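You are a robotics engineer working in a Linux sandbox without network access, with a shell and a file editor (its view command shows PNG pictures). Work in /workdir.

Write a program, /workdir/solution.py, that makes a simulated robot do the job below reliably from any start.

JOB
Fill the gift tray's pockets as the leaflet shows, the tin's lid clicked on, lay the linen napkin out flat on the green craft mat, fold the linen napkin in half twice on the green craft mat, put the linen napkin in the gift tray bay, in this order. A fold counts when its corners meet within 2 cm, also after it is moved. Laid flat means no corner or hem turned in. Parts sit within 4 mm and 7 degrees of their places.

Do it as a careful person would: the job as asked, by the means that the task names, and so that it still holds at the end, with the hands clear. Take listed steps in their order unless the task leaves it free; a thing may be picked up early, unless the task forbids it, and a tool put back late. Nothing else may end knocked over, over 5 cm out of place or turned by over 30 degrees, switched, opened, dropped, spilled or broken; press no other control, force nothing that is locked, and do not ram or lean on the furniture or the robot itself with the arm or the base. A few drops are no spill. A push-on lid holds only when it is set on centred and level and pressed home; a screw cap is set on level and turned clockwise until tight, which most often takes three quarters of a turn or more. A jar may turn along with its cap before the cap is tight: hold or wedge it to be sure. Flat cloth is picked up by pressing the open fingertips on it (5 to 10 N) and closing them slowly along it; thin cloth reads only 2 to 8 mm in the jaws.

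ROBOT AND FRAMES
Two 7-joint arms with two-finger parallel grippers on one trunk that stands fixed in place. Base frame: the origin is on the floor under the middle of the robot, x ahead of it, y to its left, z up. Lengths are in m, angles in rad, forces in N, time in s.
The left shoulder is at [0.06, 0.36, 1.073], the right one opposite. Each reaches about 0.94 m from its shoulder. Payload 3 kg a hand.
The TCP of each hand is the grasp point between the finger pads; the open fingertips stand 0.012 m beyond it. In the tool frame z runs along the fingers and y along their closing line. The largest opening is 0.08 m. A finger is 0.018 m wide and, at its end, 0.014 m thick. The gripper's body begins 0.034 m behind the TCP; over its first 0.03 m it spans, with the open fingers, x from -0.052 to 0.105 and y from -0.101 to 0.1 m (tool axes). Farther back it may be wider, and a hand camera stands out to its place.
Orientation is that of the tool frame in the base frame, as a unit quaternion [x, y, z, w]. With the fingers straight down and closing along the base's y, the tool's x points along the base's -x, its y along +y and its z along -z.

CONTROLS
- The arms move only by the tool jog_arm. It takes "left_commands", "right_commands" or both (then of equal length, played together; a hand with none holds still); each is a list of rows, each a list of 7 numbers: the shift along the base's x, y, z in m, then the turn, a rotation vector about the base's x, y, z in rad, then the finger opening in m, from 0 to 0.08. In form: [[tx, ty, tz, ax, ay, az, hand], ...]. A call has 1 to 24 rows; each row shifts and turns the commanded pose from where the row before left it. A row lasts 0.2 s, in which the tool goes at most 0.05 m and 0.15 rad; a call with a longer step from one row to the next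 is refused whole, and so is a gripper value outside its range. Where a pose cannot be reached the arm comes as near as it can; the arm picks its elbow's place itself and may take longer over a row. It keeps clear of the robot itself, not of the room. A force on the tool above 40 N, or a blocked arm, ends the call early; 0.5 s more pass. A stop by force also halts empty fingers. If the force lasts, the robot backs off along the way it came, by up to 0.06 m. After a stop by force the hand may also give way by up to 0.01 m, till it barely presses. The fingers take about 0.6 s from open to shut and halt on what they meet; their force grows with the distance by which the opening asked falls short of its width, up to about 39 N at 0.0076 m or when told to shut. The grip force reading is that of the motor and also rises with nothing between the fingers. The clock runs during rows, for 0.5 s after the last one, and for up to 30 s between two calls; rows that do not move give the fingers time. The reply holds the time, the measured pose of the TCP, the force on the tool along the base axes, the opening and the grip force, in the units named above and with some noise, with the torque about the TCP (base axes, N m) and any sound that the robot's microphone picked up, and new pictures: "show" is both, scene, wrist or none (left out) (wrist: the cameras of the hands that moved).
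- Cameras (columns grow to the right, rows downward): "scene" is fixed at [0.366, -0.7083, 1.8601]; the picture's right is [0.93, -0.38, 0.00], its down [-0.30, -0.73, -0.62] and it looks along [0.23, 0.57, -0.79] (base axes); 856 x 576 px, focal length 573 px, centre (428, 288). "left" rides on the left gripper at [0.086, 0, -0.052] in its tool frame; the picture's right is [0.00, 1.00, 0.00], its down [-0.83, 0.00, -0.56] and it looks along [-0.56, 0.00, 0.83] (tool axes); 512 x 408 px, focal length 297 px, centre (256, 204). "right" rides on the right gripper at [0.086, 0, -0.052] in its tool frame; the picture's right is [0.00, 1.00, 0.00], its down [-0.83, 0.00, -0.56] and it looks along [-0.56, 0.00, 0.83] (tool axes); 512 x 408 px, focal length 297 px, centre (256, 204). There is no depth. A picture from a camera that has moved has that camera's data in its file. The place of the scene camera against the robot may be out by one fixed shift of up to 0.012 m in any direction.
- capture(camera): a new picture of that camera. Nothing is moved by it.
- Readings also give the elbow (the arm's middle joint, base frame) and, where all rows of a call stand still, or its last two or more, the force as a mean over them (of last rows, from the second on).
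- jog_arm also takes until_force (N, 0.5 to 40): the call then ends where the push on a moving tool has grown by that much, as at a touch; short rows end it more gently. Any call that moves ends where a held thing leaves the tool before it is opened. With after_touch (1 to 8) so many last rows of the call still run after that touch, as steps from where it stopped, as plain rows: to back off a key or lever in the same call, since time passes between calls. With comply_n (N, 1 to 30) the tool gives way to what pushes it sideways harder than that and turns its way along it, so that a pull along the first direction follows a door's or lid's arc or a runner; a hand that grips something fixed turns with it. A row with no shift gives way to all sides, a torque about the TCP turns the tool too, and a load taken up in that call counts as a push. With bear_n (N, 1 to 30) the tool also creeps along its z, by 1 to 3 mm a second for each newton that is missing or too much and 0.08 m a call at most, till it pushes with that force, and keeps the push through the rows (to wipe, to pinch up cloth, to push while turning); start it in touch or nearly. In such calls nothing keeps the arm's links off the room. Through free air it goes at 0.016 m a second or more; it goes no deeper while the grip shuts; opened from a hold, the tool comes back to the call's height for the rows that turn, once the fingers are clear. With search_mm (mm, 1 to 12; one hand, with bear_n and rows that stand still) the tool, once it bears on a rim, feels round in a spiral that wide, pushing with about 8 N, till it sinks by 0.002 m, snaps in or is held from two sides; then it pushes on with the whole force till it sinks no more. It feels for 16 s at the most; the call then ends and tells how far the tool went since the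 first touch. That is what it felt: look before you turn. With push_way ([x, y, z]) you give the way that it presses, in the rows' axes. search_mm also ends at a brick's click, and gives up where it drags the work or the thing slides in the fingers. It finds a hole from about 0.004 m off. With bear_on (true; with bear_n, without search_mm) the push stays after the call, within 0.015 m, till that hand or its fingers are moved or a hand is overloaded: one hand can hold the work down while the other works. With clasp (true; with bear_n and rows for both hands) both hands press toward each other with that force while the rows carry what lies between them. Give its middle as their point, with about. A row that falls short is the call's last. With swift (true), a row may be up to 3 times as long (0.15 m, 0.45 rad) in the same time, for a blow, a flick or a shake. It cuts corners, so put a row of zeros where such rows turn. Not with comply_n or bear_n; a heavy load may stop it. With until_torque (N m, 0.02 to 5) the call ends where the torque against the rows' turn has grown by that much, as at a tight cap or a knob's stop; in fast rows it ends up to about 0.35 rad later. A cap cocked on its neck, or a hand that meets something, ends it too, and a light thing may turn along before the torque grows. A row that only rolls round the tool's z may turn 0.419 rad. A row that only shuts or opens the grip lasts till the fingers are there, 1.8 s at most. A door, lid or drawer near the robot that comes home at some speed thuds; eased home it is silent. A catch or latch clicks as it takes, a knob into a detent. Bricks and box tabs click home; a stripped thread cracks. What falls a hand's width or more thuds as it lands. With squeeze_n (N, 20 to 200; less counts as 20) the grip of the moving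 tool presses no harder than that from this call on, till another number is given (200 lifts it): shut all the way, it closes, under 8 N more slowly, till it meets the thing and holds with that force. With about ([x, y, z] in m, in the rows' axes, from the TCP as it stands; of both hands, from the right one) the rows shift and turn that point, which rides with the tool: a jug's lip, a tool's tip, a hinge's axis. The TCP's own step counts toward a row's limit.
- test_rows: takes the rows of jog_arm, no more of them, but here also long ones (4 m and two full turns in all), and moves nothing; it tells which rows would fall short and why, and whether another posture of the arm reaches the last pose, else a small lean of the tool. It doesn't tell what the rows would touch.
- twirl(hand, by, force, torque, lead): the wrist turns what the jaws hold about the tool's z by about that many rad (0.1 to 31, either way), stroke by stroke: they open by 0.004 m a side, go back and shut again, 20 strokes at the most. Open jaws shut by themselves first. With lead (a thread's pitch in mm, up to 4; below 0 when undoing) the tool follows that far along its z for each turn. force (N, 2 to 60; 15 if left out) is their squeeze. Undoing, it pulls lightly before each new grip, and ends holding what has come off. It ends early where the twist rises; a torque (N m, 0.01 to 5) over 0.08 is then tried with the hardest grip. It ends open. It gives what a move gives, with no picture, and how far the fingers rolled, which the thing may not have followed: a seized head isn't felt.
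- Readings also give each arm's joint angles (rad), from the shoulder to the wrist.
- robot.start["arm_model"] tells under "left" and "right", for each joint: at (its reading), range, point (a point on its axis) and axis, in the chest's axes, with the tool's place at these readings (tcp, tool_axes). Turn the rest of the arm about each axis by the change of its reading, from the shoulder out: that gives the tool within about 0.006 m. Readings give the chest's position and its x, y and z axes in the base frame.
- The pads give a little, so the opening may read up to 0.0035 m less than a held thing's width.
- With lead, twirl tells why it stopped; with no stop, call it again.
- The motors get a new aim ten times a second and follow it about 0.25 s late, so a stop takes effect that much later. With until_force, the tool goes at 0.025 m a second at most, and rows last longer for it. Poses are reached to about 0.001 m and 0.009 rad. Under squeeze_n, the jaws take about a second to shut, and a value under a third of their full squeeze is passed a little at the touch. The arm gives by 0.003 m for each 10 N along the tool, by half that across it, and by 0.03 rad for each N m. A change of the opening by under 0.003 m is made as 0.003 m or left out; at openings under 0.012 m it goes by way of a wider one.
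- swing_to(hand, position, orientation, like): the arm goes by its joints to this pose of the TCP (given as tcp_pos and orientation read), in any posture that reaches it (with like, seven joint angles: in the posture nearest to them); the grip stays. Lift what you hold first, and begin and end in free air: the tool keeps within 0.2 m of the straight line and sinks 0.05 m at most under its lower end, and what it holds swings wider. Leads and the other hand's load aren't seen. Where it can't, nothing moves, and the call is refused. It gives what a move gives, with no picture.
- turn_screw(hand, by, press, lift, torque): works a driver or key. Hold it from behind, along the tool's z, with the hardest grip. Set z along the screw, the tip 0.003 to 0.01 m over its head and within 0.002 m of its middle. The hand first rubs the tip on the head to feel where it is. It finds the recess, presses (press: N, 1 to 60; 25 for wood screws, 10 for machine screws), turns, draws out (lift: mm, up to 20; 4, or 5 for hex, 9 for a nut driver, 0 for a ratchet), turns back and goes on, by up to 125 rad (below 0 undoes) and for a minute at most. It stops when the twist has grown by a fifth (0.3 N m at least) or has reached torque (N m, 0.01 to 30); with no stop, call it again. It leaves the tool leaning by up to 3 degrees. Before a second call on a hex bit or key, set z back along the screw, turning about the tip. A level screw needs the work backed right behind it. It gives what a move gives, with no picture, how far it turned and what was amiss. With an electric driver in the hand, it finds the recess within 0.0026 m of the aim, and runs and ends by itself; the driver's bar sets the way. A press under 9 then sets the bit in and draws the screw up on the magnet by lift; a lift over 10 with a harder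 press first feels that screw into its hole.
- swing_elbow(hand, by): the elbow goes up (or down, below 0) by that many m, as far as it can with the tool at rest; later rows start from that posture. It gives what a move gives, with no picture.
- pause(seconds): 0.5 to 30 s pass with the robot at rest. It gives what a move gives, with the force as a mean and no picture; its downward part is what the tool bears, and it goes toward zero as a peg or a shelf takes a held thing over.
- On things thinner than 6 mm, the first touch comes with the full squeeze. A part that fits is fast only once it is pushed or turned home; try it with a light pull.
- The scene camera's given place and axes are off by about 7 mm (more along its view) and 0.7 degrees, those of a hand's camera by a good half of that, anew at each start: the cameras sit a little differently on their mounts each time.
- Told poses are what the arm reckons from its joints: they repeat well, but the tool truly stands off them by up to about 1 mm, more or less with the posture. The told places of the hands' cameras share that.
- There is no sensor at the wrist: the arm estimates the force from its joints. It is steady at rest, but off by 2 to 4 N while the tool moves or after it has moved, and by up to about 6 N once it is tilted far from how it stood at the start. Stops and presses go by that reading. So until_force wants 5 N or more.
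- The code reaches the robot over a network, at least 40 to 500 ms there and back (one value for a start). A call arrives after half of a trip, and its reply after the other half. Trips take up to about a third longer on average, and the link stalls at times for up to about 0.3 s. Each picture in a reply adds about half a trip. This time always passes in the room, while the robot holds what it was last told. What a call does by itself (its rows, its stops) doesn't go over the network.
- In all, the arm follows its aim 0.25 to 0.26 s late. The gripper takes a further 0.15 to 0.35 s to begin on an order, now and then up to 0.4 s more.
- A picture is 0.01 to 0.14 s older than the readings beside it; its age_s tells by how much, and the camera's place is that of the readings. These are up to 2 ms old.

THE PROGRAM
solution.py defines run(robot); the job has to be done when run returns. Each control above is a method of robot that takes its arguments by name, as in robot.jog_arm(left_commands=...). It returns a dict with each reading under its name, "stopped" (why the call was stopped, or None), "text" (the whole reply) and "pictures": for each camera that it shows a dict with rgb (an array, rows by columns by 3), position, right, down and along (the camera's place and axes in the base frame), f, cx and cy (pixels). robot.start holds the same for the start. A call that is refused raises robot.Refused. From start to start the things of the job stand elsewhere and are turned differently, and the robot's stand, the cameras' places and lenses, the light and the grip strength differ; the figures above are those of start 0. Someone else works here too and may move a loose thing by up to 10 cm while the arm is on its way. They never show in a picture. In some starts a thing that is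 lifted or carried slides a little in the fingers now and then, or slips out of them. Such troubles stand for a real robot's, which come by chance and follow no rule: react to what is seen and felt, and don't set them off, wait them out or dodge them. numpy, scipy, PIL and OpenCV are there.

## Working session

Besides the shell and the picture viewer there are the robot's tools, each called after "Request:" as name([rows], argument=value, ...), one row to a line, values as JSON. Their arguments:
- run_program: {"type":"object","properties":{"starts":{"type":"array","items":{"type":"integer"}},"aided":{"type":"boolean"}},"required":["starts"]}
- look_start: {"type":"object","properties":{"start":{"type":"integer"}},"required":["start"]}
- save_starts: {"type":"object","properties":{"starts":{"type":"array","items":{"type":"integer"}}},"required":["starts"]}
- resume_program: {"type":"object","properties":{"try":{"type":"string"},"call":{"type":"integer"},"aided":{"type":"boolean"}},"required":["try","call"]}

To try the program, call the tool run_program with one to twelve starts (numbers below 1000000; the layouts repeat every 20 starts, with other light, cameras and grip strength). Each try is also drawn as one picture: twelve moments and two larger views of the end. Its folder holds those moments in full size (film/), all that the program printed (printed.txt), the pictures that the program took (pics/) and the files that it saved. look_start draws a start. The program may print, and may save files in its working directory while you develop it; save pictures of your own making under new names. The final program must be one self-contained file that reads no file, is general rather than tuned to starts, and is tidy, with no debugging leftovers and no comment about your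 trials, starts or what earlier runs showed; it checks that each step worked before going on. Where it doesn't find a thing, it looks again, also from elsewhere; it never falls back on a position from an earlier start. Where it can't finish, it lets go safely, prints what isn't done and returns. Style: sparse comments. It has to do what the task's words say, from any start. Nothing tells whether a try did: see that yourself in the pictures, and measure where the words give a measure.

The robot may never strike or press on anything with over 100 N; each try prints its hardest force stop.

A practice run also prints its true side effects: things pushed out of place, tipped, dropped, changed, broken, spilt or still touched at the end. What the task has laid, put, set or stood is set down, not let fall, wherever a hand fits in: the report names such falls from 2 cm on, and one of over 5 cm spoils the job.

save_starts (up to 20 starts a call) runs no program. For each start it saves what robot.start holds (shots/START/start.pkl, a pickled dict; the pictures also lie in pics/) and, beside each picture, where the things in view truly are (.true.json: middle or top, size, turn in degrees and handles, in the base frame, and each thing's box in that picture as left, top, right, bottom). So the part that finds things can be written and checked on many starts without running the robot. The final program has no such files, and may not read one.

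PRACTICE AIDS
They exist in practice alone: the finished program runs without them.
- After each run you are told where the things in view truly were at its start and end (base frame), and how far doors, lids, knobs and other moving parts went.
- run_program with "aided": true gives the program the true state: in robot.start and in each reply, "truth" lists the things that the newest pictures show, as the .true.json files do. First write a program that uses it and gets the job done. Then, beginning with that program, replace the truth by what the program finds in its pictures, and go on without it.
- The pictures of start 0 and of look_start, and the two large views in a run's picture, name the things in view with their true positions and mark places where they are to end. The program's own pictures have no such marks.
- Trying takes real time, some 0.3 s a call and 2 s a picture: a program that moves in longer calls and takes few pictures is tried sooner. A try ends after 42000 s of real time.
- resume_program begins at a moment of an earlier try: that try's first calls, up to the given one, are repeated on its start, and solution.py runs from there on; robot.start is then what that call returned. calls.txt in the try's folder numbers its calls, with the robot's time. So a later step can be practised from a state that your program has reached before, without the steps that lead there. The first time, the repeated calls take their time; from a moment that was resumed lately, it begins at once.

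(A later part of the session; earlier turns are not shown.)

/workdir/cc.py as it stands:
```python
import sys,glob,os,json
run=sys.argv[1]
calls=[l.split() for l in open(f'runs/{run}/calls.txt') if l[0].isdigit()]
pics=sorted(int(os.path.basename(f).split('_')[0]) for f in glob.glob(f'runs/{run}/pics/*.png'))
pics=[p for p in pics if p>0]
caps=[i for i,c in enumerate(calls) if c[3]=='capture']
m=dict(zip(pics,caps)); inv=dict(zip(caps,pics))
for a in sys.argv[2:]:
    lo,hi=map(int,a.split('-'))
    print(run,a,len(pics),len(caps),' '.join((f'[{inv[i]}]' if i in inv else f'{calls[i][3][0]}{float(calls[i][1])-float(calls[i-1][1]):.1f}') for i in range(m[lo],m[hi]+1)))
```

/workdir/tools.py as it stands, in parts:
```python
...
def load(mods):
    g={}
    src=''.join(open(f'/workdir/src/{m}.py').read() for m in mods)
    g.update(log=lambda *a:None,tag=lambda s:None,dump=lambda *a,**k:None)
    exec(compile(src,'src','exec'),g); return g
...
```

View /workdir/v/a.png

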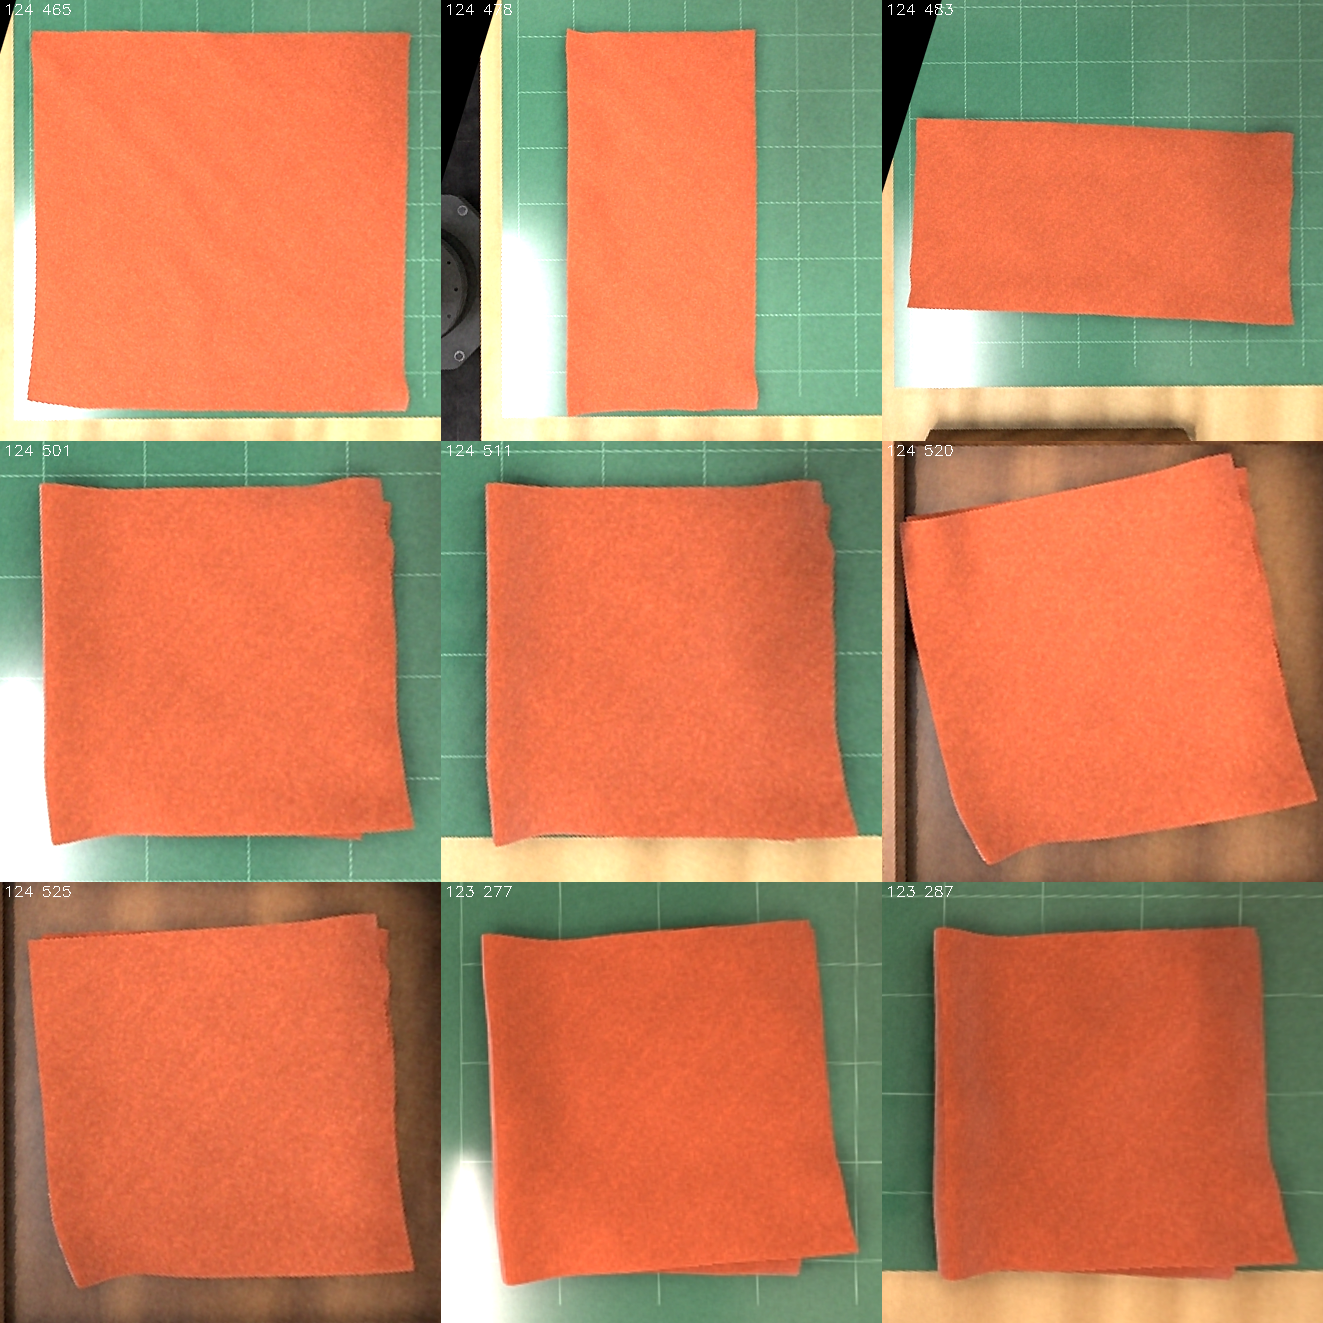

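```bash
cd /workdir; cat src/dbg.py src/xres.py src/x30.py; sed -n 1,60p src/xlib4.py; ls runs | grep -E '^05[345]' | tr '\n' ' '; grep -l "FELL SHORT" runs/05[2345]*/log.txt; python3 cc.py 056_start130 558-709 | tail -c 700; python3 - <<'E'
import pickle,glob
s=pickle.load(open(sorted(glob.glob('shots/*/start.pkl'))[0],'rb'))
for j in s['arm_model']['right']['joints'] if 'joints' in s['arm_model']['right'] else [s['arm_model']['right']]: print(j)
E
```

```text
# ---------------------------------------------------------------- development only
import time, json, traceback
np.set_printoptions(precision=4, suppress=True, linewidth=200)
_T0 = time.time()
_LOG = open('log.txt', 'w')
_PICS = open('pics.jsonl', 'w')
TRUTH = {}
TAG = ['']
def log(*a):
    print(*a, file=_LOG); _LOG.flush()
def tag(s):
    TAG[0] = s; log('##', s)
def _truth(reply):
    for t in reply.get('truth', []) or []:
        TRUTH[t['name']] = t
def dbg_init(rig):
    _truth(rig.robot.start); rig.ncall = 0
    if 'left_tcp_pos' not in rig.state:
        rig.call('pause', seconds=0.5)
    for h in HANDS:
        rig.grip[h] = 0.0 if rig.state[h + '_finger_force'] > 3 else min(OPEN, rig.width(h))
def dbg_call(rig, control, arguments, reply):
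    rig.ncall += 1
    _truth(reply)
    for c, p in (reply.get('pictures') or {}).items():
        n = [t for t in reply.get('truth', []) or [] if t['name'] == 'linen napkin']
        print(json.dumps(dict(call=rig.ncall, cam=c, tag=TAG[0], truth=reply.get('truth'), mount=list(rig.mount.get(c, np.zeros(6))),
              state={k: v for k, v in rig.state.items() if k.startswith(c + '_')})), file=_PICS); _PICS.flush()
        log(f"{rig.ncall} pic {c}", *([n[0]["own_corners"], n[0]["lies_open"], n[0]["top_z"]] if n and TAG[0] not in NAMES and TAG[0] != "prep" else []))
    if 't' in reply:
        hs = [h for h in HANDS if h + '_commands' in arguments or arguments.get('hand') == h] or HANDS
        opts = {k: v for k, v in arguments.items() if not k.endswith('_commands')}
        extra = [l for l in reply['text'].splitlines() if not l.startswith(('t:', 'left_', 'right_', 'chest', 'left joints allow', 'right joints allow'))]
        log(f"{rig.ncall} t{reply['t']:.1f} w{time.time() - _T0:.0f} {control[:3]}", opts or '',
            *[f"{h[0].upper()} {reply[h + '_tcp_pos']} F{reply[h + '_contact_force']} g{reply[h + '_grip_width']} {reply[h + '_finger_force']}N q{[round(x, 2) for x in reply[h + '_joint angles']]}" for h in hs], *extra)
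def own(rig=None):
    return np.array(TRUTH['linen napkin']['own_corners'])
KEYS={0: [0.5045, 0.2239, 1.0019, 0.4455, -0.7401, 1.0078], 1: [0.4825, 0.0552, 1.001, 0.4407, -0.2865, 1.0281], 2: [0.5672, 0.1374, 1.0884, 0.4096, -0.3438, 1.0205], 3: [0.5424, 0.433, 1.0233, 0.4055, -0.0625, 1.0859], 4: [0.6522, 0.1412, 1.0043, 0.4503, -0.3028, 1.0163], 5: [0.5143, 0.1981, 1.0829, 0.4838, -0.2006, 1.0265], 6: [0.608, 0.1616, 1.0622, 0.5004, -0.2942, 0.9942], 7: [0.4968, 0.1637, 1.0355, 0.5921, -0.22, 1.0062], 8: [0.6512, 0.2378, 1.0629, 0.5819, -0.2793, 0.9965], 9: [0.6437, 0.1803, 1.0487, 0.4988, -0.2137, 0.9944], 10: [0.4718, 0.2329, 0.9857, 0.5518, -0.1617, 1.0091], 11: [0.4782, 0.2186, 1.0223, 0.5694, -0.2033, 0.9887], 12: [0.5613, 0.2581, 1.0586, 0.5896, -0.2763, 1.0504], 13: [0.5546, 0.3562, 0.9852, 0.6297, -0.1465, 0.9944], 14: [0.568, 0.2035, 1.0897, 0.6045, -0.2814, 0.995], 15: [0.6053, 0.1941, 1.0828, 0.4809, -0.2229, 1.0728], 16: [0.6344, 0.2862, 1.0479, 0.4961, -0.2771, 1.0092], 17: [0.5786, 0.2273, 1.0855, 0.5713, -0.245, 1.069], 18: [0.602, 0.3055, 1.054, 0.5494, -0.2562, 1.0914], 19: [0.4819, 0.0565, 1.0174, 0.5727, -0.3296, 1.0744]}
def which(robot):
    v = np.array(robot.start['left_tcp_pos'] + robot.start['right_tcp_pos'])
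    return min(KEYS, key=lambda k: np.abs(v - KEYS[k]).sum())
NAMES=dict(tin='candle tin',cup='votive cup',lid='tin lid',candle='votive candle',matchbox='matchbox',vial='sealed scent vial')
def dbg_part(what, part, pose):
    t = TRUTH.get(NAMES[part.name])
    if t is None or pose is None: return log(what, part.name, pose, t and t['centre'])
    c = placed(pose, [[0, 0, part.height / 2]])[0]
    log(what, part.name, 'err', ((c - t['centre']) * 1000).round(1), 'true', t['centre'], t['foot_top_z'], 'tilt', t['tilt'], '' if part.round else round(float(np.degrees(wrap(pose[5] - np.radians(t['yaw']), np.pi))), 1))
STATES = {
 24: dict(rim=[0.514,-0.1804,0.768,0,0,0.0009], mat=(0.6375,0.3), place=(0.387,0.024), right=[0.00218,0.00216,-0.00031,0.00153,0.00204,0.00697], left=[0.00432,-0.0032,-0.00031,-0.01012,0.00074,-0.00045]),
 28: dict(rim=[0.5651,-0.1308,0.768,0,0,-0.0016], mat=(0.6855,0.3495), place=(0.435,0.075), right=[0.00157,0.00149,0.00862,0.00381,-0.00082,-0.00082], left=[-0.00285,0.00254,0.00093,-0.00418,0.00215,-0.00632]),
 33: dict(rim=[0.415,0.0696,0.768,0,0,0.0003], mat=(0.537,0.5505), place=(0.333,0.276), right=[-0.0037,-0.0013,-0.0027,0.005,-0.0024,0.0003], left=[0.0009,0.0011,0.0039,-0.0076,0.0043,-0.0076])}
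def resume(robot, k, stage='folded'):
    s = STATES[k]; rig = Rig(robot); rig.mount = {h: np.array(s[h]) for h in HANDS}
    packer = Packer(rig); packer.rim = np.array(s['rim'], float); packer.brown = 0.37
    nap = Napkin(rig, packer); nap.mat = Frame(s['mat'], 0.0, (0.2625, 0.287)); nap.place = Frame(s['place'], 0.0, (0, 0))
    nap.spot = np.array([0.48, np.clip(nap.mat.centre[1] - 0.2, 0.12, 0.17)]); nap.stage = stage
    return nap
V.update(fill=True, lenient={}, wall=8200, again=0); log(V)
run = guarded(run)
import os
V = dict(depth=0.016, depthB=0.017, open=0.075, open2=0.03, swaps=3, b1=0.051, b2=0.08, lenient={}, in1=0.016, in2=0.016, inner=0.035, lift=0.795, wall=4600, again=3600,
         bias=dict(left=0.003, right=-0.001), along=0.0, fill=False, press=0.005, step=0.0065, ease=0.008, hem=0.002)
ORDER = [3, 13, 0, 10, 8, 5, 1, 9, 14, 4, 11, 6]
def aided(f):
    return lambda *a: f(*a) if 'linen napkin' in TRUTH else None
def mm(x):
    return np.round(np.asarray(x) * 1000).astype(int).tolist()
def dbg_shape(nap, s):
    t = TRUTH.get('linen napkin'); extra = ''
    if t:
        c = own(); d = c[:, :2] - c[:, :2].mean(0); o = c[[int(np.argmax(d @ k)) for k in CORNERS]]
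        extra = ('open', t['lies_open'], 'true', mm(norm(o - np.roll(o, 1, 0), axis=1)), mm(norm(o[1] - o[3]) - norm(o[0] - o[2])), 'z', mm(o[:, 2] - MAT), 'top', mm(t['top_z'] - MAT))
        if TAG[0] == 'o': print('=%d' % (100 * t['lies_open']), end=' ')
    log('SHAPE', TAG[0], mm(s.sides), 'skew', mm(s.skew), 'dent %.1f' % (s.dent * 1000), 'blunt', mm(s.blunt), 'area %.3f' % (s.area / SIDE ** 2), 'at', mm(nap.place.local(s.quad[0])), *extra)
def dbg_gaps(ok):
    if 'linen napkin' not in TRUTH: return print(TAG[0], '+' if ok else '-', end=' ')
    c = own(); n = 2 if TAG[0].startswith('o1') else 6; d = sorted(1000 * norm(c[i] - c[j]) for i in range(4) for j in range(i))[n - 1]
    log('GAPS', TAG[0], int(d), ok, mm(c - c.mean(0)), mm(TRUTH['linen napkin']['top_z'] - MAT))
    if not (ok and TAG[0].endswith('b')): print('%s:%d%s' % (TAG[0], d, '+' if ok else '-'), end=' ')
@aided
def dbg_tip(rig, holder, found):
    c = own(); log('TIP', holder, 'hang', mm(np.sort(rig.pos(holder)[2] - c[:, 2])), found and mm(found[0] - c[np.argmin(c[:, 2])]), found and np.degrees(found[1]))
    if TAG[0] == 'tip right': print('.', end='')
def dbg_take(rig, hand, way):
    if TAG[0] == 'B': print('b%d' % (rig.width(hand) * 1e4), end='')
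    log('TAKE', hand, np.degrees(way).round(), rig.width(hand), 'linen napkin' in TRUTH and mm(norm(own() - rig.pos(hand), axis=1).min()))
@aided
def dbg_corner(rig, yaw, found):
    c = own(); c = c[np.argsort(-c[:, 2])]; p = rig.pos('left')
    log('CORNER yaw', np.degrees(yaw).round(), 'B', mm(c[1] - p), 'D', mm(c[2] - p), found and ('err', mm(found[0] - c[1]), round(np.degrees(bearing(found[1]))), int(found[2])))
def dbg_trouble(e):
    log('TROUBLE', TAG[0], e)
    if 'meet' not in str(e) and 'flat' not in str(e): print('!' + TAG[0], str(e)[-16:] if 'early' not in str(e) else str(e)[20:60], end='; ')
def dbg_again(nap):
    print('DONE@%d' % (time.time() - _T0), end=' '); log('DONE')
    return time.time() - _T0 < V['again']
def dbg_lenient():
    if 'linen napkin' not in TRUTH: return False
    c = own(); n = 2 if TAG[0].startswith('o1') else 6
    return sorted(1000 * norm(c[i] - c[j]) for i in range(4) for j in range(i))[n - 1] < V['lenient'].get(TAG[0][:2], 0)
def guarded(f):
    def run(robot):
        try: f(robot)
        except Trouble as e: log('TROUBLE', e); print('END', TAG[0], str(e)[:80])
        except SystemError: print('WALL')
        except Exception: log(traceback.format_exc()); print(traceback.format_exc()[-400:])
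    return run
def begin(robot):
    rig = Rig(robot); packer = Packer(rig); tag('prep'); packer.prepare()
    if V['fill']: packer.fill(); print('filled', end=' ')
    tag('mat'); return Napkin(rig, packer)
def closeups(nap, shape, bay=False):
    rig = nap.rig; t = TAG[0]; tag('V'); q = shape.quad
    try:
        for way, z, lean in ((-0.75 * np.pi, 0.06 + 0.01 * bay, 0.3),):
            yaw = easy_yaw('left', q[2], way, 2 * np.pi); p = at(q[2] + heading(way) * 0.03, MAT + z)
            nap.move(*rig.route('left', p + UP * 0.06, yaw, lean, OPEN), {'left': (p,)}); rig.look('left'); nap.move({'left': (p + UP * 0.08,)})
    except Trouble as e: log('no closeup', e)
    tag(t)
053_start60 053_start61 053_start63 053_start64 053_start65 053_start66 053_start68 053_start69 053_start70 053_start71 053_start73 053_start74 054_start80 054_start82 054_start83 054_start84 054_start86 054_start87 054_start89 054_start90 054_start93 054_start94 054_start95 054_start96 055_start100 055_start101 055_start103 055_start104 055_start105 055_start106 055_start108 055_start109 055_start110 055_start111 055_start113 055_start114 runs/054_start94/log.txt
1 [573] j2.4 j1.7 j3.9 j2.1 j2.2 j3.0 [581] j1.7 [583] j1.8 [585] j3.0 j1.4 j2.1 j3.5 j1.9 [591] j1.8 [593] j1.9 [595] j2.5 j1.8 j2.1 j1.2 j1.7 [601] j1.9 [603] j1.8 [606] j3.0 j2.2 j3.9 j2.4 j1.8 j2.2 j3.1 [614] j1.7 [616] j1.9 [618] j2.5 j1.6 j3.9 j2.1 j2.0 j3.1 [625] j1.8 [627] j1.8 [629] j3.0 j1.7 j4.0 j1.9 j2.0 j5.4 j1.5 j3.1 [639] j1.6 [641] j1.8 [643] j3.5 j1.4 [646] j1.6 [648] j1.9 [650] j3.2 j1.7 [653] j1.6 [655] j1.9 [657] j4.1 j1.5 [660] j1.8 [662] j1.8 [665] j5.6 j2.9 j2.2 [669] j1.6 [671] j2.6 [673] j3.9 j1.4 [676] j1.6 [678] j1.8 [680] j2.7 j1.4 [683] j1.6 [685] j1.8 [687] j2.7 j2.2 j4.2 j4.1 j1.3 j1.2 j1.3 j1.3 j1.2 j1.3 j1.8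 j2.5 j3.0 j0.9 j0.9 j0.9 j1.4 j2.7 s2.1 j1.6 [709]
{'at': [-0.73129, 0.05236, -0.04712, 2.17608, 0.00314, 0.91298, -0.78069], 'range': [[-2.86234, 2.86234], [-1.72788, 1.72788], [-2.86234, 2.86234], [0.10472, 3.03687], [-2.86234, 2.86234], [-0.57596, 3.12414], [-3.64774, 2.07694]], 'point': [[0.06, -0.36, 0.0], [0.06, -0.36, 0.0], [0.0723, -0.3711, 0.3156], [0.131, -0.4289, 0.3112], [0.383, -0.678, 0.1418], [0.383, -0.678, 0.1418], [0.4456, -0.7399, 0.0348]], 'axis': [[0.0, 0.0, 1.0], [0.6678, 0.7444, 0.0], [0.039, -0.035, 0.9986], [0.702, 0.7121, -0.0025], [0.5625, -0.5567, -0.6113], [0.7034, 0.7108, 0.0], [0.0002, -0.0001, -1.0]], 'slides': [False, False, False, False, False, False, False], 'tcp': [0.4456, -0.7399, -0.0652], 'tool_axes': [[-1.0, -0.0005, -0.0002], [-0.0005, 1.0, -0.0001], [0.0002, -0.0001, -1.0]]}
```

```bash
cd /workdir; grep -B6 -A12 "FELL SHORT" runs/054_start94/log.txt | cut -c1-260 | head -40; for r in 054_start83 053_start63 055_start103; do echo == $r; awk '/^## /{t=$2} t ~ /^o2|^F2|^2/' runs/$r/log.txt | grep -E ' R \[' | sed -E 's/.*(R \[[^]]*\]).* (q\[[^]]*\]).*/\1 \2/' | head -12; done; grep '^## ' runs/054_start83/log.txt | tr '\n' ' ' | cut -c1-900
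```

```text
widths [77. 57. 51.]
TIP right hang [12, 312, 326, 468] [10, 24, -18] 175.0
TROUBLE tip left no tip of the napkin hangs free
152 t224.4 w889 jog  L [0.3852, 0.444, 0.9998] F[-0.2, -1.8, -0.6] g0.05 0.0N q[-0.43, 0.56, -0.4, 2.37, 1.11, 2.47, 0.15] stops so far: 1, the hardest at 40 N
153 t229.1 w917 jog  L [0.5358, 0.5414, 1.1501] F[-0.5, -1.4, 0.2] g0.05 0.1N q[-0.07, -0.17, -0.28, 2.04, -0.04, 1.26, -0.33] stops so far: 1, the hardest at 40 N
154 t230.6 w929 jog  R [0.4786, 0.1698, 1.4048] F[-1.6, 1.2, 0.0] g0.0016 25.2N q[0.54, 0.69, 0.33, 0.43, 0.65, 1.83, 1.89] right hand out of reach, approached as far as the arm can: row 4 (row 4: the arm is stretched; short by 0.007 m and 0.105 rad) stops so 
FELL SHORT right [0.4794 0.1693 1.25  ]
155 t231.4 w936 jog  R [0.4795, 0.1685, 1.4044] F[-0.4, -0.2, 1.8] g0.0016 25.1N q[0.53, 0.68, 0.34, 0.44, 0.65, 1.82, 1.88] right hand out of reach, approached as far as the arm can: row 1 (row 1: the arm is stretched; short by 0.014 m and 0.14 rad) stops so 
FELL SHORT right [0.496 0.203 1.2  ]
156 t236.0 w975 jog  R [0.4348, 0.2031, 0.7836] F[-0.1, -0.8, 0.2] g0.0016 24.2N q[0.72, 0.82, 0.3, 1.67, -0.33, 0.7, 0.19] stops so far: 1, the hardest at 40 N
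157 t237.7 w989 jog  R [0.4357, 0.203, 0.8636] F[1.6, -1.7, -0.7] g0.0397 0.0N q[0.68, 0.67, 0.34, 1.7, -0.28, 0.82, 0.17] stops so far: 1, the hardest at 40 N
158 t241.9 w1000 jog  R [0.4013, -0.3999, 1.0198] F[-0.8, -1.2, -0.4] g0.0397 0.2N q[-0.02, -0.59, -0.1, 2.77, -0.07, 0.95, -0.37] stops so far: 1, the hardest at 40 N
## o0
159 t244.3 w1005 jog  L [0.5026, 0.3129, 1.1033] F[-0.5, -0.1, -1.0] g0.0799 0.0N q[0.12, -0.11, -0.01, 2.06, -0.0, 1.54, 0.0] stops so far: 1, the hardest at 40 N
160 pic left [[0.418, 0.197, 0.796], [0.445, 0.122, 0.749], [0.422, 0.202, 0.742], [0.39, 0.221, 0.742]] 0.16 0.799
SHAPE o0 [176, 102, 155, 127] skew 8 dent 24.1 blunt [28, 9, 17, 16] area 0.162 at [106, -35] open 0.16 true [113, 0, 84, 37] 30 z [7, 7, 0, 0] top 57
161 t245.9 w1009 jog  L [0.428, 0.1933, 1.1329] F[-0.7, 1.9, -1.3] g0.0799 0.0N q[0.26, -0.25, 0.14, 2.14, 0.06, 1.6, 0.07] stops so far: 1, the hardest at 40 N
162 pic left [[0.418, 0.197, 0.796], [0.445, 0.122, 0.749], [0.422, 0.202, 0.742], [0.39, 0.221, 0.742]] 0.16 0.799
SHAPE o0 [173, 102, 157, 124] skew 22 dent 18.6 blunt [23, 11, 17, 21] area 0.162 at [104, -25] open 0.16 true [113, 0, 84, 37] 30 z [7, 7, 0, 0] top 57
## grab
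163 t249.0 w1016 jog  L [0.4054, 0.2162, 0.8376] F[-1.2, -1.0, -0.4] g0.0599 0.0N q[0.24, 0.03, 0.15, 2.8, -0.02, 0.31, 0.01] stops so far: 1, the hardest at 40 N
== 054_start83
R [0.5835, 0.2688, 0.793] q[0.74, 1.14, 0.18, 1.1, 0.17, 0.64, -0.89]
R [0.5842, 0.2687, 0.7717] q[0.74, 1.19, 0.18, 1.06, 0.17, 0.62, -0.9]
R [0.584, 0.2687, 0.7585] q[0.73, 1.22, 0.19, 1.03, 0.16, 0.62, -0.91]
R [0.5832, 0.2679, 0.7827] q[0.73, 1.16, 0.19, 1.08, 0.16, 0.64, -0.9]
R [0.584, 0.2867, 0.8423] q[0.84, 1.08, 0.06, 1.06, 0.06, 0.69, -0.74]
R [0.5835, 0.2868, 0.8624] q[0.72, 1.03, 0.21, 1.14, 0.25, 0.64, -0.93]
R [0.6831, 0.2947, 0.9447] q[0.47, 1.2, 0.65, 1.03, 0.31, 0.1, -1.56]
R [0.4802, 0.3128, 0.7989] q[1.21, 1.01, -0.19, 1.52, 0.35, 0.01, -0.88]
R [0.4682, 0.3127, 0.8009] q[1.24, 0.99, -0.21, 1.54, 0.41, 0.0, -0.92]
R [0.4271, 0.2927, 0.9009] q[1.4, 0.7, -0.33, 1.81, 0.41, 0.05, -0.87]
R [0.3985, -0.2498, 1.0204] q[2.5, 0.86, -2.23, 2.69, 0.72, 1.18, -0.56]
R [0.3998, -0.2491, 1.0201] q[0.23, -0.53, 0.09, 2.73, 0.05, 0.95, -0.03]
== 053_start63
== 055_start103
R [0.5831, 0.2595, 0.7945] q[0.67, 1.11, 0.26, 1.16, 0.07, 0.61, -0.87]
R [0.5832, 0.2599, 0.7724] q[0.67, 1.17, 0.27, 1.13, 0.06, 0.59, -0.87]
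R [0.584, 0.2576, 0.757] q[0.67, 1.2, 0.27, 1.1, 0.05, 0.59, -0.89]
R [0.5833, 0.2568, 0.781] q[0.66, 1.14, 0.27, 1.15, 0.05, 0.61, -0.88]
R [0.5833, 0.2763, 0.8416] q[0.78, 1.06, 0.14, 1.1, -0.04, 0.71, -0.71]
R [0.5839, 0.2751, 0.8597] q[0.62, 1.02, 0.34, 1.2, 0.1, 0.61, -0.89]
R [0.6868, 0.2896, 0.9407] q[0.42, 1.24, 0.71, 1.04, 0.11, 0.08, -1.43]
R [0.4806, 0.3039, 0.7954] q[1.16, 0.99, -0.15, 1.56, 0.23, -0.04, -0.79]
R [0.4683, 0.305, 0.797] q[1.19, 0.98, -0.17, 1.59, 0.23, -0.04, -0.77]
R [0.4282, 0.2842, 0.8975] q[1.33, 0.67, -0.27, 1.86, 0.23, 0.01, -0.73]
R [0.4003, -0.2498, 1.0199] q[1.23, -0.82, -0.89, 2.69, -0.67, 1.14, 0.55]
R [0.3999, -0.2508, 1.0207] q[0.36, -0.54, -0.05, 2.73, -0.03, 0.94, 0.04]
## prep ## tin ## tin ## cup ## lid ## candle ## matchbox ## vial ## mat ## o0 ## grab ## tip right ## tip left ## B ## tip right ## tip left ## B ## lay ## o ## S ## o ## o ## S ## o ## S ## o ## F1 ## o1 ## R ## o1b ## F2 ## o2 ## refind ## U ## o2b ## T ## o3 ## C ## o3 
```

```bash
cd /workdir; for r in runs/054_* runs/055_*; do echo -n "$(basename $r) "; grep -oE '^[0-9]+ t[0-9.]+ w[0-9]+' $r/log.txt | tail -1; done | paste - - ; cat an27.py | head -50; ls runs/056_start125/film; grep -n capture runs/056_start125/calls.txt | awk '$2>400 && $2<700' | tail -22 | tr '\n' ' '
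```

```text
054_start80 457 t698.1 w3845	054_start82 841 t1378.6 w8299
054_start83 385 t689.8 w3559	054_start84 835 t1346.8 w8266
054_start86 755 t1506.5 w8661	054_start87 851 t1321.5 w8222
054_start89 841 t1472.7 w8294	054_start90 283 t518.3 w2598
054_start93 487 t898.6 w4911	054_start94 1008 t1669.2 w9297
054_start95 273 t482.7 w2482	054_start96 396 t639.1 w3634
055_start100 383 t838.8 w4916	055_start101 396 t657.9 w4605
055_start103 379 t742.6 w4691	055_start104 369 t559.1 w4312
055_start105 400 t625.0 w4332	055_start106 055_start108 397 t691.2 w4394
055_start109 055_start110 518 t889.3 w5380	055_start111 055_start113 374 t731.0 w4496
055_start114 	
import sys,re,glob,numpy as np
rows=[]
for r in sorted(sum([glob.glob('runs/'+x) for x in sys.argv[1].split(',')],[])):
    try: L=open(r+'/log.txt').read().splitlines()
    except: continue
    tag=''; cur=None; A=hang=''
    for l in L:
        if l.startswith('## '):
            tag=l[3:]
            if tag=='B': cur=dict(run=r[5:].replace('_start','/'),b=[],corn=0,pull='',A=A,hang=hang)
        if l.startswith('TAKE left'): A=l.split()[3]+'/'+l.split()[4]
        if l.startswith('TIP right'): hang=re.search(r'\[(.*?)\]',l)[1].replace(' ','')
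        if cur is None: continue
        if l.startswith('CORNER'):
            cur['corn']+=1; v=re.findall(r'\[(.*?)\]',l); B,D=[np.array(eval('['+x+']')) for x in v[:2]]; cur['BD']=(int(np.linalg.norm((B-D)[:2])),int(np.linalg.norm(B[:2])),int(-B[2]),int(-D[2])); cur['err']=int(np.linalg.norm(eval('['+v[2]+']'))) if len(v)>2 else None
        if l.startswith('TAKE right') and tag=='B': cur['b'].append('%d@%s'%(float(l.split()[3])*1e4+.01,l.split()[4]))
        if l.startswith('WOUND'): cur['w']=(int(float(l.split()[1])),int(float(l.split()[2])))
        if l.startswith('untwist'): cur['u']=int(float(l.split()[1]))
        if l.startswith('PULLS'): cur['pull']=[round(float(x)) for x in re.search(r'\[(.*?)\]',l)[1].split()]
        if l.startswith('SHAPE o ') and 'w' in cur:
            m=re.search(r'open ([\d.]+)',l); cur['open']=float(m[1]) if m else float(re.search(r'area ([\d.]+)',l)[1]); rows.append(cur); cur=None
for c in sorted(rows,key=lambda c:c['open']): print(c['run'],c['open'],'A',c['A'],c['b'],'BD',c.get('BD'),'err',c.get('err'),'w',c['w'],c.get('u'),c['pull'])
00_0s.png
01_75s.png
02_154s.png
03_371s.png
04_634s.png
05_873s.png
06_1199s.png
07_1647s.png
08_2139s.png
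09_2632s.png
10_3074s.png
11_3448s.png
268:268 459.8 s capture 275:275 476.2 s capture 287:287 504.2 s capture 292:292 516.3 s capture 310:310 558.1 s capture 312:312 560.0 s capture 327:327 593.0 s capture 329:329 595.0 s capture 331:331 597.0 s capture 333:333 599.0 s capture 340:340 616.5 s capture 342:342 618.6 s capture 344:344 620.7 s capture 352:352 639.3 s capture 354:354 641.2 s capture 356:356 644.1 s capture 363:363 660.4 s capture 365:365 663.1 s capture 367:367 666.0 s capture 376:376 690.4 s capture 378:378 692.3 s capture 380:380 694.5 s capture 
```

```bash
cd /workdir; cat > an35.py <<'E'
import sys,re,glob,numpy as np,collections
T=collections.defaultdict(list)
for r in sorted(sum([glob.glob('runs/'+x) for x in sys.argv[1].split(',')],[])):
    try: L=open(r+'/log.txt').read().splitlines()
    except: continue
    tag=''; out=[]; cur=None
    for l in L:
        if l.startswith('## '):
            tag=l[3:]
            if tag=='grab': cur=dict(sw=[],res='?'); out.append(cur)
            if cur and tag=='tip right': cur['sw'].append('')
            if cur and tag=='F1': cur['res']='F1'
        if cur is None: continue
        if l.startswith('TAKE') and cur['sw']:
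            cur['sw'][-1]+=('b' if tag=='B' else l.split()[1][0])+'%d '%(float(l.split()[3])*1e4+.01)
        if l.startswith('CORNER'): cur['sw'][-1]+='.'
        if l.startswith('SHAPE o ') and cur['res']!='F1':
            m=re.search(r'open ([\d.]+)',l); cur['res']='open'+(m[1] if m else '')
        if l.startswith('TROUBLE') and cur['res']=='?': cur['res']=l[8:40]
    for c in out:
        print(r[5:].replace('_start','/'),c['res'],' | '.join(c['sw']))
        T[len(c['sw'])].append(c['res'])
for k in sorted(T): print(k,len(T[k]),'F1',T[k].count('F1'),'good',sum(x=='F1' or x[:4]=='open' and float(x[4:] or 0)>0.93 for x in T[k]))
E
python3 an35.py '053_*,054_*,055_*'; grep -h "TROUBLE F2" runs/05*/log.txt | sort | uniq -c
```

```text
053/60 F1 r18 l18 ....b19 .b18 
053/60 F1 r21 l22  | r18 l18 ....b18 
053/61 F1 r20 l18 ....... | r18 l20 ....b18 
053/63 open0.97 r17 l17 ...b17 
053/63 open0.88 r17 l17 ....b17 
053/63 F1 r17 l17 .....b17 
053/63 open0.89 r17 l17 ........ | r17 l17 ..b19 
053/63 ? 
053/64 F1 r18 l18 .b18 
053/64 F1 r16 l18 ..b16 
053/65 lay a move ended early: stopped  r16 l14 ..... | r16 l18 ........ | r16 l18 ..b18 
053/65 F1 r16 l18 ...b18 
053/66 F1 r19 l20 ...... | r19 l19 ...b20 
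053/66 B no second corner came free r24 l22  | r24 l19 .b24 .b26  | r19 l19 ........ | r19 l19 ........
053/66 ? r17 l19 ........ | 
053/68 open0.51 r15 l19 ...b22 .b22  | r19 l19 .b19 
053/68 F1 r19 l19 .b19 .b15 
053/68 B no second corner came free r31 l19 .b19 ..b19  | r19 l19 ..... | r19 l19 ........ | r19 l19 ........
053/68 ? 
053/69 open0.81 r16 l18 ...b25 ... | r18 l20 ...b20 
053/69 F1 r18 l18 ..b20 .b18 
053/70 open0.35 r17 l18 ......b0 ... | r18 l18 ...... | r18 l17 ....... | r18 l18 ..b23 
053/70 open1.0 r18 l17 ...b19 .b17 
053/70 F1 r18 l17 ..... | r18 l18 ....b0 .b18 
053/71 F1 r18 l18 .b16 
053/71 F1 r18 l18 ..b18 
053/73 open0.75 r17 l21 .b19 .b19  | r17 l17 .b19 
053/73 F1 r19 l17 ....b19 .b17 
053/74 F1 r15 l19 .......b22 . | r19 l19 ..b0 ...... | r19 l19 ....b19 
054/80 F1 r16 l19 ..b19 .b19  | r16 l19 ........ | r19 l19 .....b19 
054/82 open0.97 r16 l19 .b22 .b22  | r16 l19 .b16 
054/82 lay the right hand holds no clot r16 l19 ...... | r16 l19 .....b19 
054/82 F1 r19 l19 ..b16 
054/82 open0.97 r22 l19 ...b0 .b19 .b19  | r22 l16 .b22 .b22  | r19 l16 ...b16 
054/82 open0.25 r19 l16 .b16 
054/83 F1 r18 l18 ..... | r18 l18 .....b18 
054/84 open0.93 r18 l16 .....b20 .b16 
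054/84 F1 r16 l16 .....b20 .b18 
054/84 F1 r22 l22  | r22 l22  | r22 l23 ..... | r22 l20 ..b0 .b16 
054/84 open0.68 r16 l16 ....... | r18 l16 ..b23 .b16 
054/84 ? 
054/86 F1 r16 l18 .b18 
054/86 open0.86 r18 l18 ....... | r18 l18 ..b18 
054/86 open0.37 r18 l16 .....b20 .b18 
054/86 F1 r18 l18 .....b24 ..b23  | r18 l18 ......b18 
054/87 F1 r20 l20 .b20 .b20  | r20 l20 .b23 .b23  | r20 l20 .b20 
054/87 open0.99 r20 l20 .....b23 .b23  | r20 l20 ..... | r20 l20 ..b20 
054/87 ? r20 l20 ........b20 .b20  | r20 l20 ...... | r20 l20 ....... | r20 
054/89 open0.98 r21 l18 ..b21 .b18 
054/89 open0.98 r18 l18 ........ | r18 l18 ..b18 
054/89 open0.94 r18 l18 .b18 
054/89 open0.47 r18 l18 ..... | r18 l18 ..b21 .b18 
054/89 open0.95 r18 l18 ..b18 
054/89 ? r18 l18 ...... | 
054/90 F1 r17 l17 ....b17 
054/93 F1 r19 l19 .b21 .b19  | r19 l19 ..... | r19 l19 .....b25 .b25  | r19 l19 ...b19 
054/94 tip left no tip of the napkin ha r16 
054/94 open1.0 r22 l19 .....b19 .. | r19 l19 ...... | r19 l16 ...... | r19 l16 ....b19 
054/94 F1 r19 l19 ..... | r19 l19 ....... | r19 l19 ..b19 
054/94 F1 r19 l19 ......b0 .b22 .b16 
054/95 F1 r18 l18 .b20 .b17 
054/96 F1 r19 l19 .b19 .b19  | r19 l19 ....... | r19 l19 ..b19 
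055/100 F1 r19 l19 .b19 
055/100 open1.0 r19 l19 ..b19 
055/100 F1 r19 l19 .b19 
055/101 open0.46 r16 l22  | r16 l19 ....b19 
055/101 open0.37 r19 l16 ....... | r19 l19 ...b19 
055/101 open0.98 r19 l16 ..b16 
055/103 F1 r18 l18 ....b0 .b0 ..b0  | r18 l0 l18 ..b18 
055/103 ? r18 l18 ........ | 
055/104 open0.37 r16 l20 ..... | r16 l20 ..... | r16 l20 .b23 .b20 
055/104 ? r20 l16 ..b27 .b23  | r16 l20 ...b23 .b23  | 
055/105 open0.99 r19 l19 ..... | r17 l19 ........ | r19 l19 .b17 
055/105 open1.0 r19 l19 ......b17 
055/105 ? 
055/108 F1 r21 l18 ..b19 .b16 
055/108 F1 r18 l18 .b19 .b18 
055/108 ? r18 l18 ...... | 
055/110 open0.98 r22 l17 .....b17 
055/110 F1 r17 l17 ...... | r17 l17 ..b17 
055/110 F1 r17 l17 ......b17 
055/113 F1 r22 l16 ..b18 
055/113 open1.0 r18 l18 ..b21 .b0 ....b18 
055/113 open0.99 r18 l18 ..b18 
1 42 F1 22 good 33
2 24 F1 8 good 10
3 11 F1 5 good 8
4 7 F1 2 good 3
      1 TROUBLE F2 the left hand holds no cloth
      4 TROUBLE F2 the left hand holds only one layer
```

```bash
cd /workdir; for r in runs/05[0-5]_*; do [ -f $r/log.txt ] && grep -H "^GAPS" $r/log.txt | sed -E 's/runs.//; s/_start/ /; s/.log.txt:GAPS//' | awk -v r=$r '{k=$3; if(k=="o1"){printf "\n%s/%s ",$1,$2}; printf "%s:%s%s ",k,$4,($5=="True"?"+":"-")}'; done | sed '/^$/d'; echo; grep -H "^GAPS o2 " runs/05[0-5]_*/log.txt | awk '$3>19 && $4=="True"' | cut -c6-200
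```

```text
o2:17+ 
051/40 o1:4+ o1b:5+ o2:14+ o2b:14+ o3:10+ 
051/43 o1:39- 
051/44 o1:6+ o1b:6+ o2:16+ o2b:16+ o3:15+ 
051/45 o1:8+ o1b:7+ o2:12+ o2b:12+ o3:9+ 
051/49 o1:6- o1b:6+ o2:19+ o2b:19+ o3:17+ 
051/50 o1:9+ o1b:9+ o2:20+ o2b:19+ o3:16+ 
051/51 o1:7+ o1b:8+ o2:15+ o2b:15+ o3:10+ 
051/54 o1:7+ o1b:7+ o2:17+ o2b:17+ o3:12+ 
053/60 o1:13- 
053/60 o1:3+ o1b:4+ o2:12+ o2b:12+ o3:5+ 
053/61 o1:6+ o1b:7+ o2:13+ o2b:13+ o3:11+ 
053/63 o1:19- 
053/64 o1:23- 
053/64 o1:10+ o1b:10+ o2:13+ o2b:13+ o3:12+ 
053/65 o1:8+ o1b:8+ o2:15+ o2b:15+ o3:9+ 
053/66 o1:33- 
053/68 o1:18- 
053/69 o1:8+ o1b:7+ o2:17+ o2b:19+ o3:11+ 
053/70 o1:33- 
053/71 o1:11- 
053/71 o1:7+ o1b:7+ o2:17+ o2b:16+ o3:12+ 
053/73 o1:9+ o1b:9+ o2:13+ o2b:13+ o3:8+ 
053/74 o1:6+ o1b:6+ o2:19+ o2b:18+ o3:18+ 
054/80 o1:17+ o1b:16+ o2:37+ o2b:37+ o3:9+ 
054/82 o1:32- 
054/83 o1:8+ o1b:8+ o2:13+ o2b:13+ o3:10+ 
054/84 o1:6+ o1b:6+ o2:27- 
054/84 o1:6+ o1b:5+ o2:23- 
054/86 o1:12+ o1b:12+ o2:20- 
054/86 o1:6+ o1b:5+ 
054/87 o1:9+ o1b:9+ 
054/90 o1:7+ o1b:8+ o2:12+ o2b:12+ o3:9+ 
054/93 o1:10+ o1b:9+ o2:17+ o2b:18+ o3:15+ 
054/94 o1:10+ o1b:9+ o2:15+ o2b:14+ o3:20- 
054/94 o1:29+ o1b:28+ o2:17+ o2b:18+ o3:14+ 
054/95 o1:6+ o1b:7+ o2:13+ o2b:14+ o3:11+ 
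054/96 o1:6+ o1b:6+ o2:14+ o2b:15+ o3:11+ 
055/100 o1:6+ o1b:6+ 
055/100 o1:4+ o1b:4+ 
055/103 o1:5+ o1b:5+ o2:51+ 
055/108 o1:8+ o1b:7+ o2:13+ 
055/108 o1:9+ o1b:8+ 
055/110 o1:8+ o1b:8+ o2:93- 
055/110 o1:8+ o1b:8+ o2:20+ 
055/113 o1:5+ o1b:4+ o2:30+ 
051_start50/log.txt:GAPS o2 20 True [[4, 5, 2], [-13, 2, -2], [4, -4, -2], [7, -3, 1]] 18
054_start80/log.txt:GAPS o2 37 True [[7, 11, 0], [8, 7, 0], [5, -3, 0], [-21, -14, -1]] 18
055_start103/log.txt:GAPS o2 51 True [[19, 3, 0], [23, -4, 0], [-14, -2, 0], [-28, 3, 0]] 33
055_start110/log.txt:GAPS o2 20 True [[7, 2, -2], [5, 0, -3], [-12, -5, -3], [-1, 2, 7]] 19
055_start113/log.txt:GAPS o2 30 True [[5, 5, 1], [-19, 7, 0], [4, -6, 0], [9, -5, 1]] 21
```

```bash
cd /workdir; grep -v '#DBG$' src/tray.py | sed -n 1,175p; ls runs/056_start125/pics/*.png | sed 's/.*\///' | sort -n | head -14 | tr '\n' ' '
```

```text
# ---------------------------------------------------------------- filling the tray

CRUISE = 0.815
SEATS = {TIN: (None, RIM, FLOOR), CUP: (None, RIM, FLOOR), MATCHBOX: (None, RIM, FLOOR), VIAL: (None, RIM, FLOOR),
         LID: (TIN, FLOOR + 0.04, FLOOR + 0.031), CANDLE: (CUP, FLOOR + 0.034, FLOOR + 0.005)}
BESIDE = 0.0025 * np.array([[(0, 0), (1, 0), (-1, 0), (0, 1), (0, -1)], [(0, 0), (2, 0), (-2, 0), (1, 1), (1, -1)], [(-1, 1), (-1, -1), (0, 2), (0, -2), (3, 0)]])


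def clearance(points, pos, rot, opening):
    """How far the tops of standing things are from the gripper's fingers and body."""
    x, y, z = rot.inv().apply(points - pos).T
    y = np.abs(y)
    boxes = [(np.abs(x) - 0.011, y - opening / 2 - 0.014 - 0.3 * np.clip(0.005 - z, 0, 0.04), z - TIPS),
             (np.abs(x) - 0.036, y - 0.101, z + 0.034), (np.abs(x - 0.0265) - 0.0785, y - 0.05, z + 0.034)]
    return min((norm(np.maximum(b, 0), axis=0) + np.minimum(np.max(b, axis=0), 0)).min() for b in map(np.array, boxes))


class Packer:
    """The right hand's work on the tray."""

    def __init__(self, rig):
        self.rig, self.rim, self.wood, self.brown = rig, None, None, None
        self.loose, self.seated, self.clutter, self.source = {}, {}, np.zeros((0, 3)), None
        self.clicked = False

    @property
    def tray(self):
        return Frame(self.rim[:2], self.rim[5], TRAY)

    # ------------------------------------------------------------ looking

    def view_at(self, hand, pos, yaw, lean=None):
        rig = self.rig
        while lean is not None and not 0.24 < stretch(hand, pos, upright(yaw, lean)) < 0.68:
            pos = pos + at(heading(radial(hand, pos)), 0) * (0.01 if stretch(hand, pos, upright(yaw, lean)) < 0.4 else -0.01)
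        rig.travel(*rig.route(hand, pos, yaw, lean))
        rig.untwist(hand)
        return rig.look(hand)

    def view_down(self, hand, xy, height):
        lean = np.radians(-25)
        return self.view_at(hand, viewpoint(at(xy, BENCH + height), 0.0, lean), 0.0, lean)

    def find_tray(self):
        before = [] if self.rim is None else [(self.rim[:2], 0.45)]
        for xy, height in before + [((0.48, -0.18), 0.54), ((0.5, 0.05), 0.54), ((0.5, -0.42), 0.54), ((0.6, -0.1), 0.45)]:
            view = self.view_down("right", xy, height)
            rim = locate_tray(view, self.rim)
            if rim is not None:
                self.rim = rim
                return view
        raise Trouble("the tray was not found")

    def calibrate(self, hand, views, slack):
        """Finds how the camera really sits on the hand, from views of the tray from several sides."""
        x, share = fit(POCKETS, views, self.rim, slack, (12, 8, 5, 3, 2, 2), np.zeros(6))
        if share < 0.7:
            raise Trouble(f"the {hand} camera's views of the tray do not agree")
        self.rig.mount[hand] = x[6:]
        self.brown = np.median(Chart(self.tray.world(BAY), 0.07, 0.004).draw(views[-1], redness(views[-1].rgb), FLOOR))
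        return x[:6]

    def prepare(self):
        """Finds the tray and the parts, and calibrates both hand cameras on the tray."""
        rig = self.rig
        rig.travel(*rig.route("left", [0.45, 0.5, 1.05], 0.0))
        views = [self.find_tray()]
        for x, turn in ((0.08, 1.4), (0.03, 0.0), (0.0, -1.1)):
            xy = self.tray.world([x, ROW])
            views.append(self.view_at("right", at(xy, 0.9), radial("right", xy) + turn))
        overviews = self.overviews()
        self.rim = self.calibrate("right", views + overviews, LEVEL)
        self.take_stock(overviews)
        rig.travel(*rig.route("right", at(self.tray.world([0.03, -0.4]), 0.95), 0.0))
        xy = self.tray.world([0.05, 0.03])
        self.calibrate("left", [self.view_at("left", at(xy, 0.92), radial("left", xy) + turn) for turn in (0.8, -0.9)]
                       + [self.view_down("left", self.tray.world([0, 0.1]), 0.42)], np.zeros(6))
        rig.travel(*rig.route("left", at(self.tray.world([0.1, 0.55]), 1.1), 0.0))

    def overviews(self):
        return [self.view_down("right", self.tray.world(xy), 0.36) for xy in ([0.09, -0.17], [0.0, -0.3])]

    def spot_parts(self, views):
        zone = Frame(self.tray.world([0.04, -0.22]), self.tray.yaw, (0.24, 0.28))
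        for part in (LID, TIN, CANDLE, MATCHBOX, CUP, VIAL):
            if part not in self.loose | self.seated:
                pose = part.locate(views, self.wood, zone, self.others(part).values())
                if pose is not None and norm(pose[:2] - self.tray.world(part.pocket)) > 0.015:
                    self.loose[part] = pose

    def take_stock(self, views):
        """Notes where the loose parts stand and what else could be in the hand's way."""
        tray, view = self.tray, views[0]
        chart = Chart(tray.world([0.03, -0.26]), 0.09, 0.004)
        self.wood = np.median(tints(chart.draw(view, view.light, BENCH)).reshape(-1, 3), 0)
        self.loose = {}
        self.spot_parts(views)
        for xy in ([0.0, -0.48], [0.16, -0.36], [-0.04, -0.16], [0.18, -0.08]):
            if len(self.loose | self.seated) < len(PARTS):
                self.spot_parts([self.view_down("right", tray.world(xy), 0.32)])
        chart, points = Chart(tray.world([0.08, -0.25]), 0.36, 0.01), []
        for view in views:
            tint = tints(chart.draw(view, view.light, BENCH + 0.03)) - self.wood
            red_or_blue = (tint[..., 0] > 0.36) | ((tint[..., 0] < -0.3) & (tint[..., 1] < -0.38))
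            xy = chart.xy[ndimage.binary_opening(red_or_blue & (chart.draw(view, view.clear, BENCH + 0.03) > 0.99))]
            points += [at(p, BENCH + 0.06) for p in xy if not tray.holds(p) and all(norm(p - o[:2]) > 0.05 for o in self.loose.values())]
        strip = np.array([[at(tray.world([x, y]), BENCH) for y in np.arange(-0.3, -0.09, 0.01)] for x in np.arange(0.15, 0.36, 0.005)])
        bench = views[0].sample(wooden(views[0], self.wood), views[0].project(strip)).mean(1)
        edge = strip[np.flatnonzero(np.r_[1, bench] > 0.4).max().clip(0, len(strip) - 1), 0]
        points += [edge + at(np.array([0.5 * z, y]) @ tray.axes, z) for y in np.arange(-0.12, 0.32, 0.02) for z in np.arange(0.02, 0.2, 0.02)]
        self.clutter = np.array(points)

    def others(self, part):
        return {p: pose for p, pose in (self.loose | self.seated).items() if p is not part}

    def check_tray(self, view):
        """Follows the light tray where it has been nudged."""
        contours = [c for c, part in zip(POCKETS, (None, MATCHBOX, VIAL, TIN, CUP)) if part not in self.seated]
        rim, share = fit(contours, [view], self.rim, [0.002, 0.002, 0, 0, 0, 0.01], (6, 4, 2))
        if share < 0.18:
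            raise Trouble("the tray has moved")
        if share > 0.45:
            self.rim = rim[:6]

    def refind_tray(self):
        """Follows the tray, and what sits in it, if it has been moved."""
        rim, before = self.rim, self.tray
        self.find_tray()
        if norm(self.rim[:2] - rim[:2]) < 0.003 and abs(wrap(self.rim[5] - rim[5])) < 0.025:
            self.rim = rim
        for pose in self.seated.values():
            pose[:2] = self.tray.world(before.local(pose))

    # ------------------------------------------------------------ moves

    def move(self, *stations, **options):
        stopped = self.rig.travel(*stations, **options)
        if stopped:
            raise Trouble(f"a move ended early: {stopped}")

    def strain(self, pos, yaw, lean, opening, obstacles):
        """How unsuitable a pose of the hand is."""
        rot = upright(yaw, lean)
        reach = [stretch("right", at(pos, z), rot) for z in (pos[2], 0.86)]
        if wrist_room("right", pos, yaw) < 0.25 or min(reach) < 0.188 or max(reach) > 0.692:
            return 1e4
        return ((max(0.018 - clearance(obstacles, pos, rot, opening), 0) / 0.005) ** 2 + (max(0.25 - min(reach), 0) / 0.03) ** 2
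                + ((yaw - radial("right", pos)) / 1.6) ** 2 + (lean / 0.25) ** 2)

    def plan(self, part, pose, goal):
        """The hand's height over the part's foot, its lean, its yaws at both places and the width that it grips."""
        obstacles = np.vstack([self.clutter] + [placed(o, p.outline(p.height)) for p, o in self.others(part).items()])
        rim = [at(self.tray.world(TRAY * s), RIM) for t in np.linspace(-1, 1, 25) for s in ((t, -1), (1, t), (-1, t))]
        yaws = np.radians(np.arange(-180, 271, 15 if part.round else 90))
        options = []
        for lean in np.radians([0, -10, 10, -20, 20, -28]):
            above = part.clear + TIPS * np.cos(lean) + 0.009 * abs(np.sin(lean))
            for side in (0,) if part.round else (0, 1):
                width, chosen = 2 * part.half[1 - side], []
                for place, gap, near in ((pose, 0.02, np.vstack([obstacles, rim])), (goal, 0.008, obstacles)):
                    turns = yaws if part.round else yaws[side::2] + wrap(place[5], np.pi)
                    chosen.append(min((self.strain(place[:3] + UP * above, yaw, lean, width + gap, near), yaw) for yaw in turns))
                options.append((chosen[0][0] + chosen[1][0] + side, above, lean, chosen[0][1], chosen[1][1], width))
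        if min(options)[0] >= 1e4:
            raise Trouble(f"the {part.name} is out of reach")
        return min(options)[1:]

    def carry(self, pos, yaw, lean, grip=None):
        """Goes over the standing things, swinging wide of the shoulder."""
        rig = self.rig
        start, yaw0 = rig.pos("right"), rig.yaw("right")
        tilt = (upright(yaw0, lean).inv() * rig.rot("right")).as_rotvec()
        stations = []
000_left.png 000_right.png 000_scene.png 003_right.png 006_right.png 008_right.png 011_right.png 013_right.png 015_right.png 019_left.png 022_left.png 024_left.png 028_right.png 032_right.png 
```

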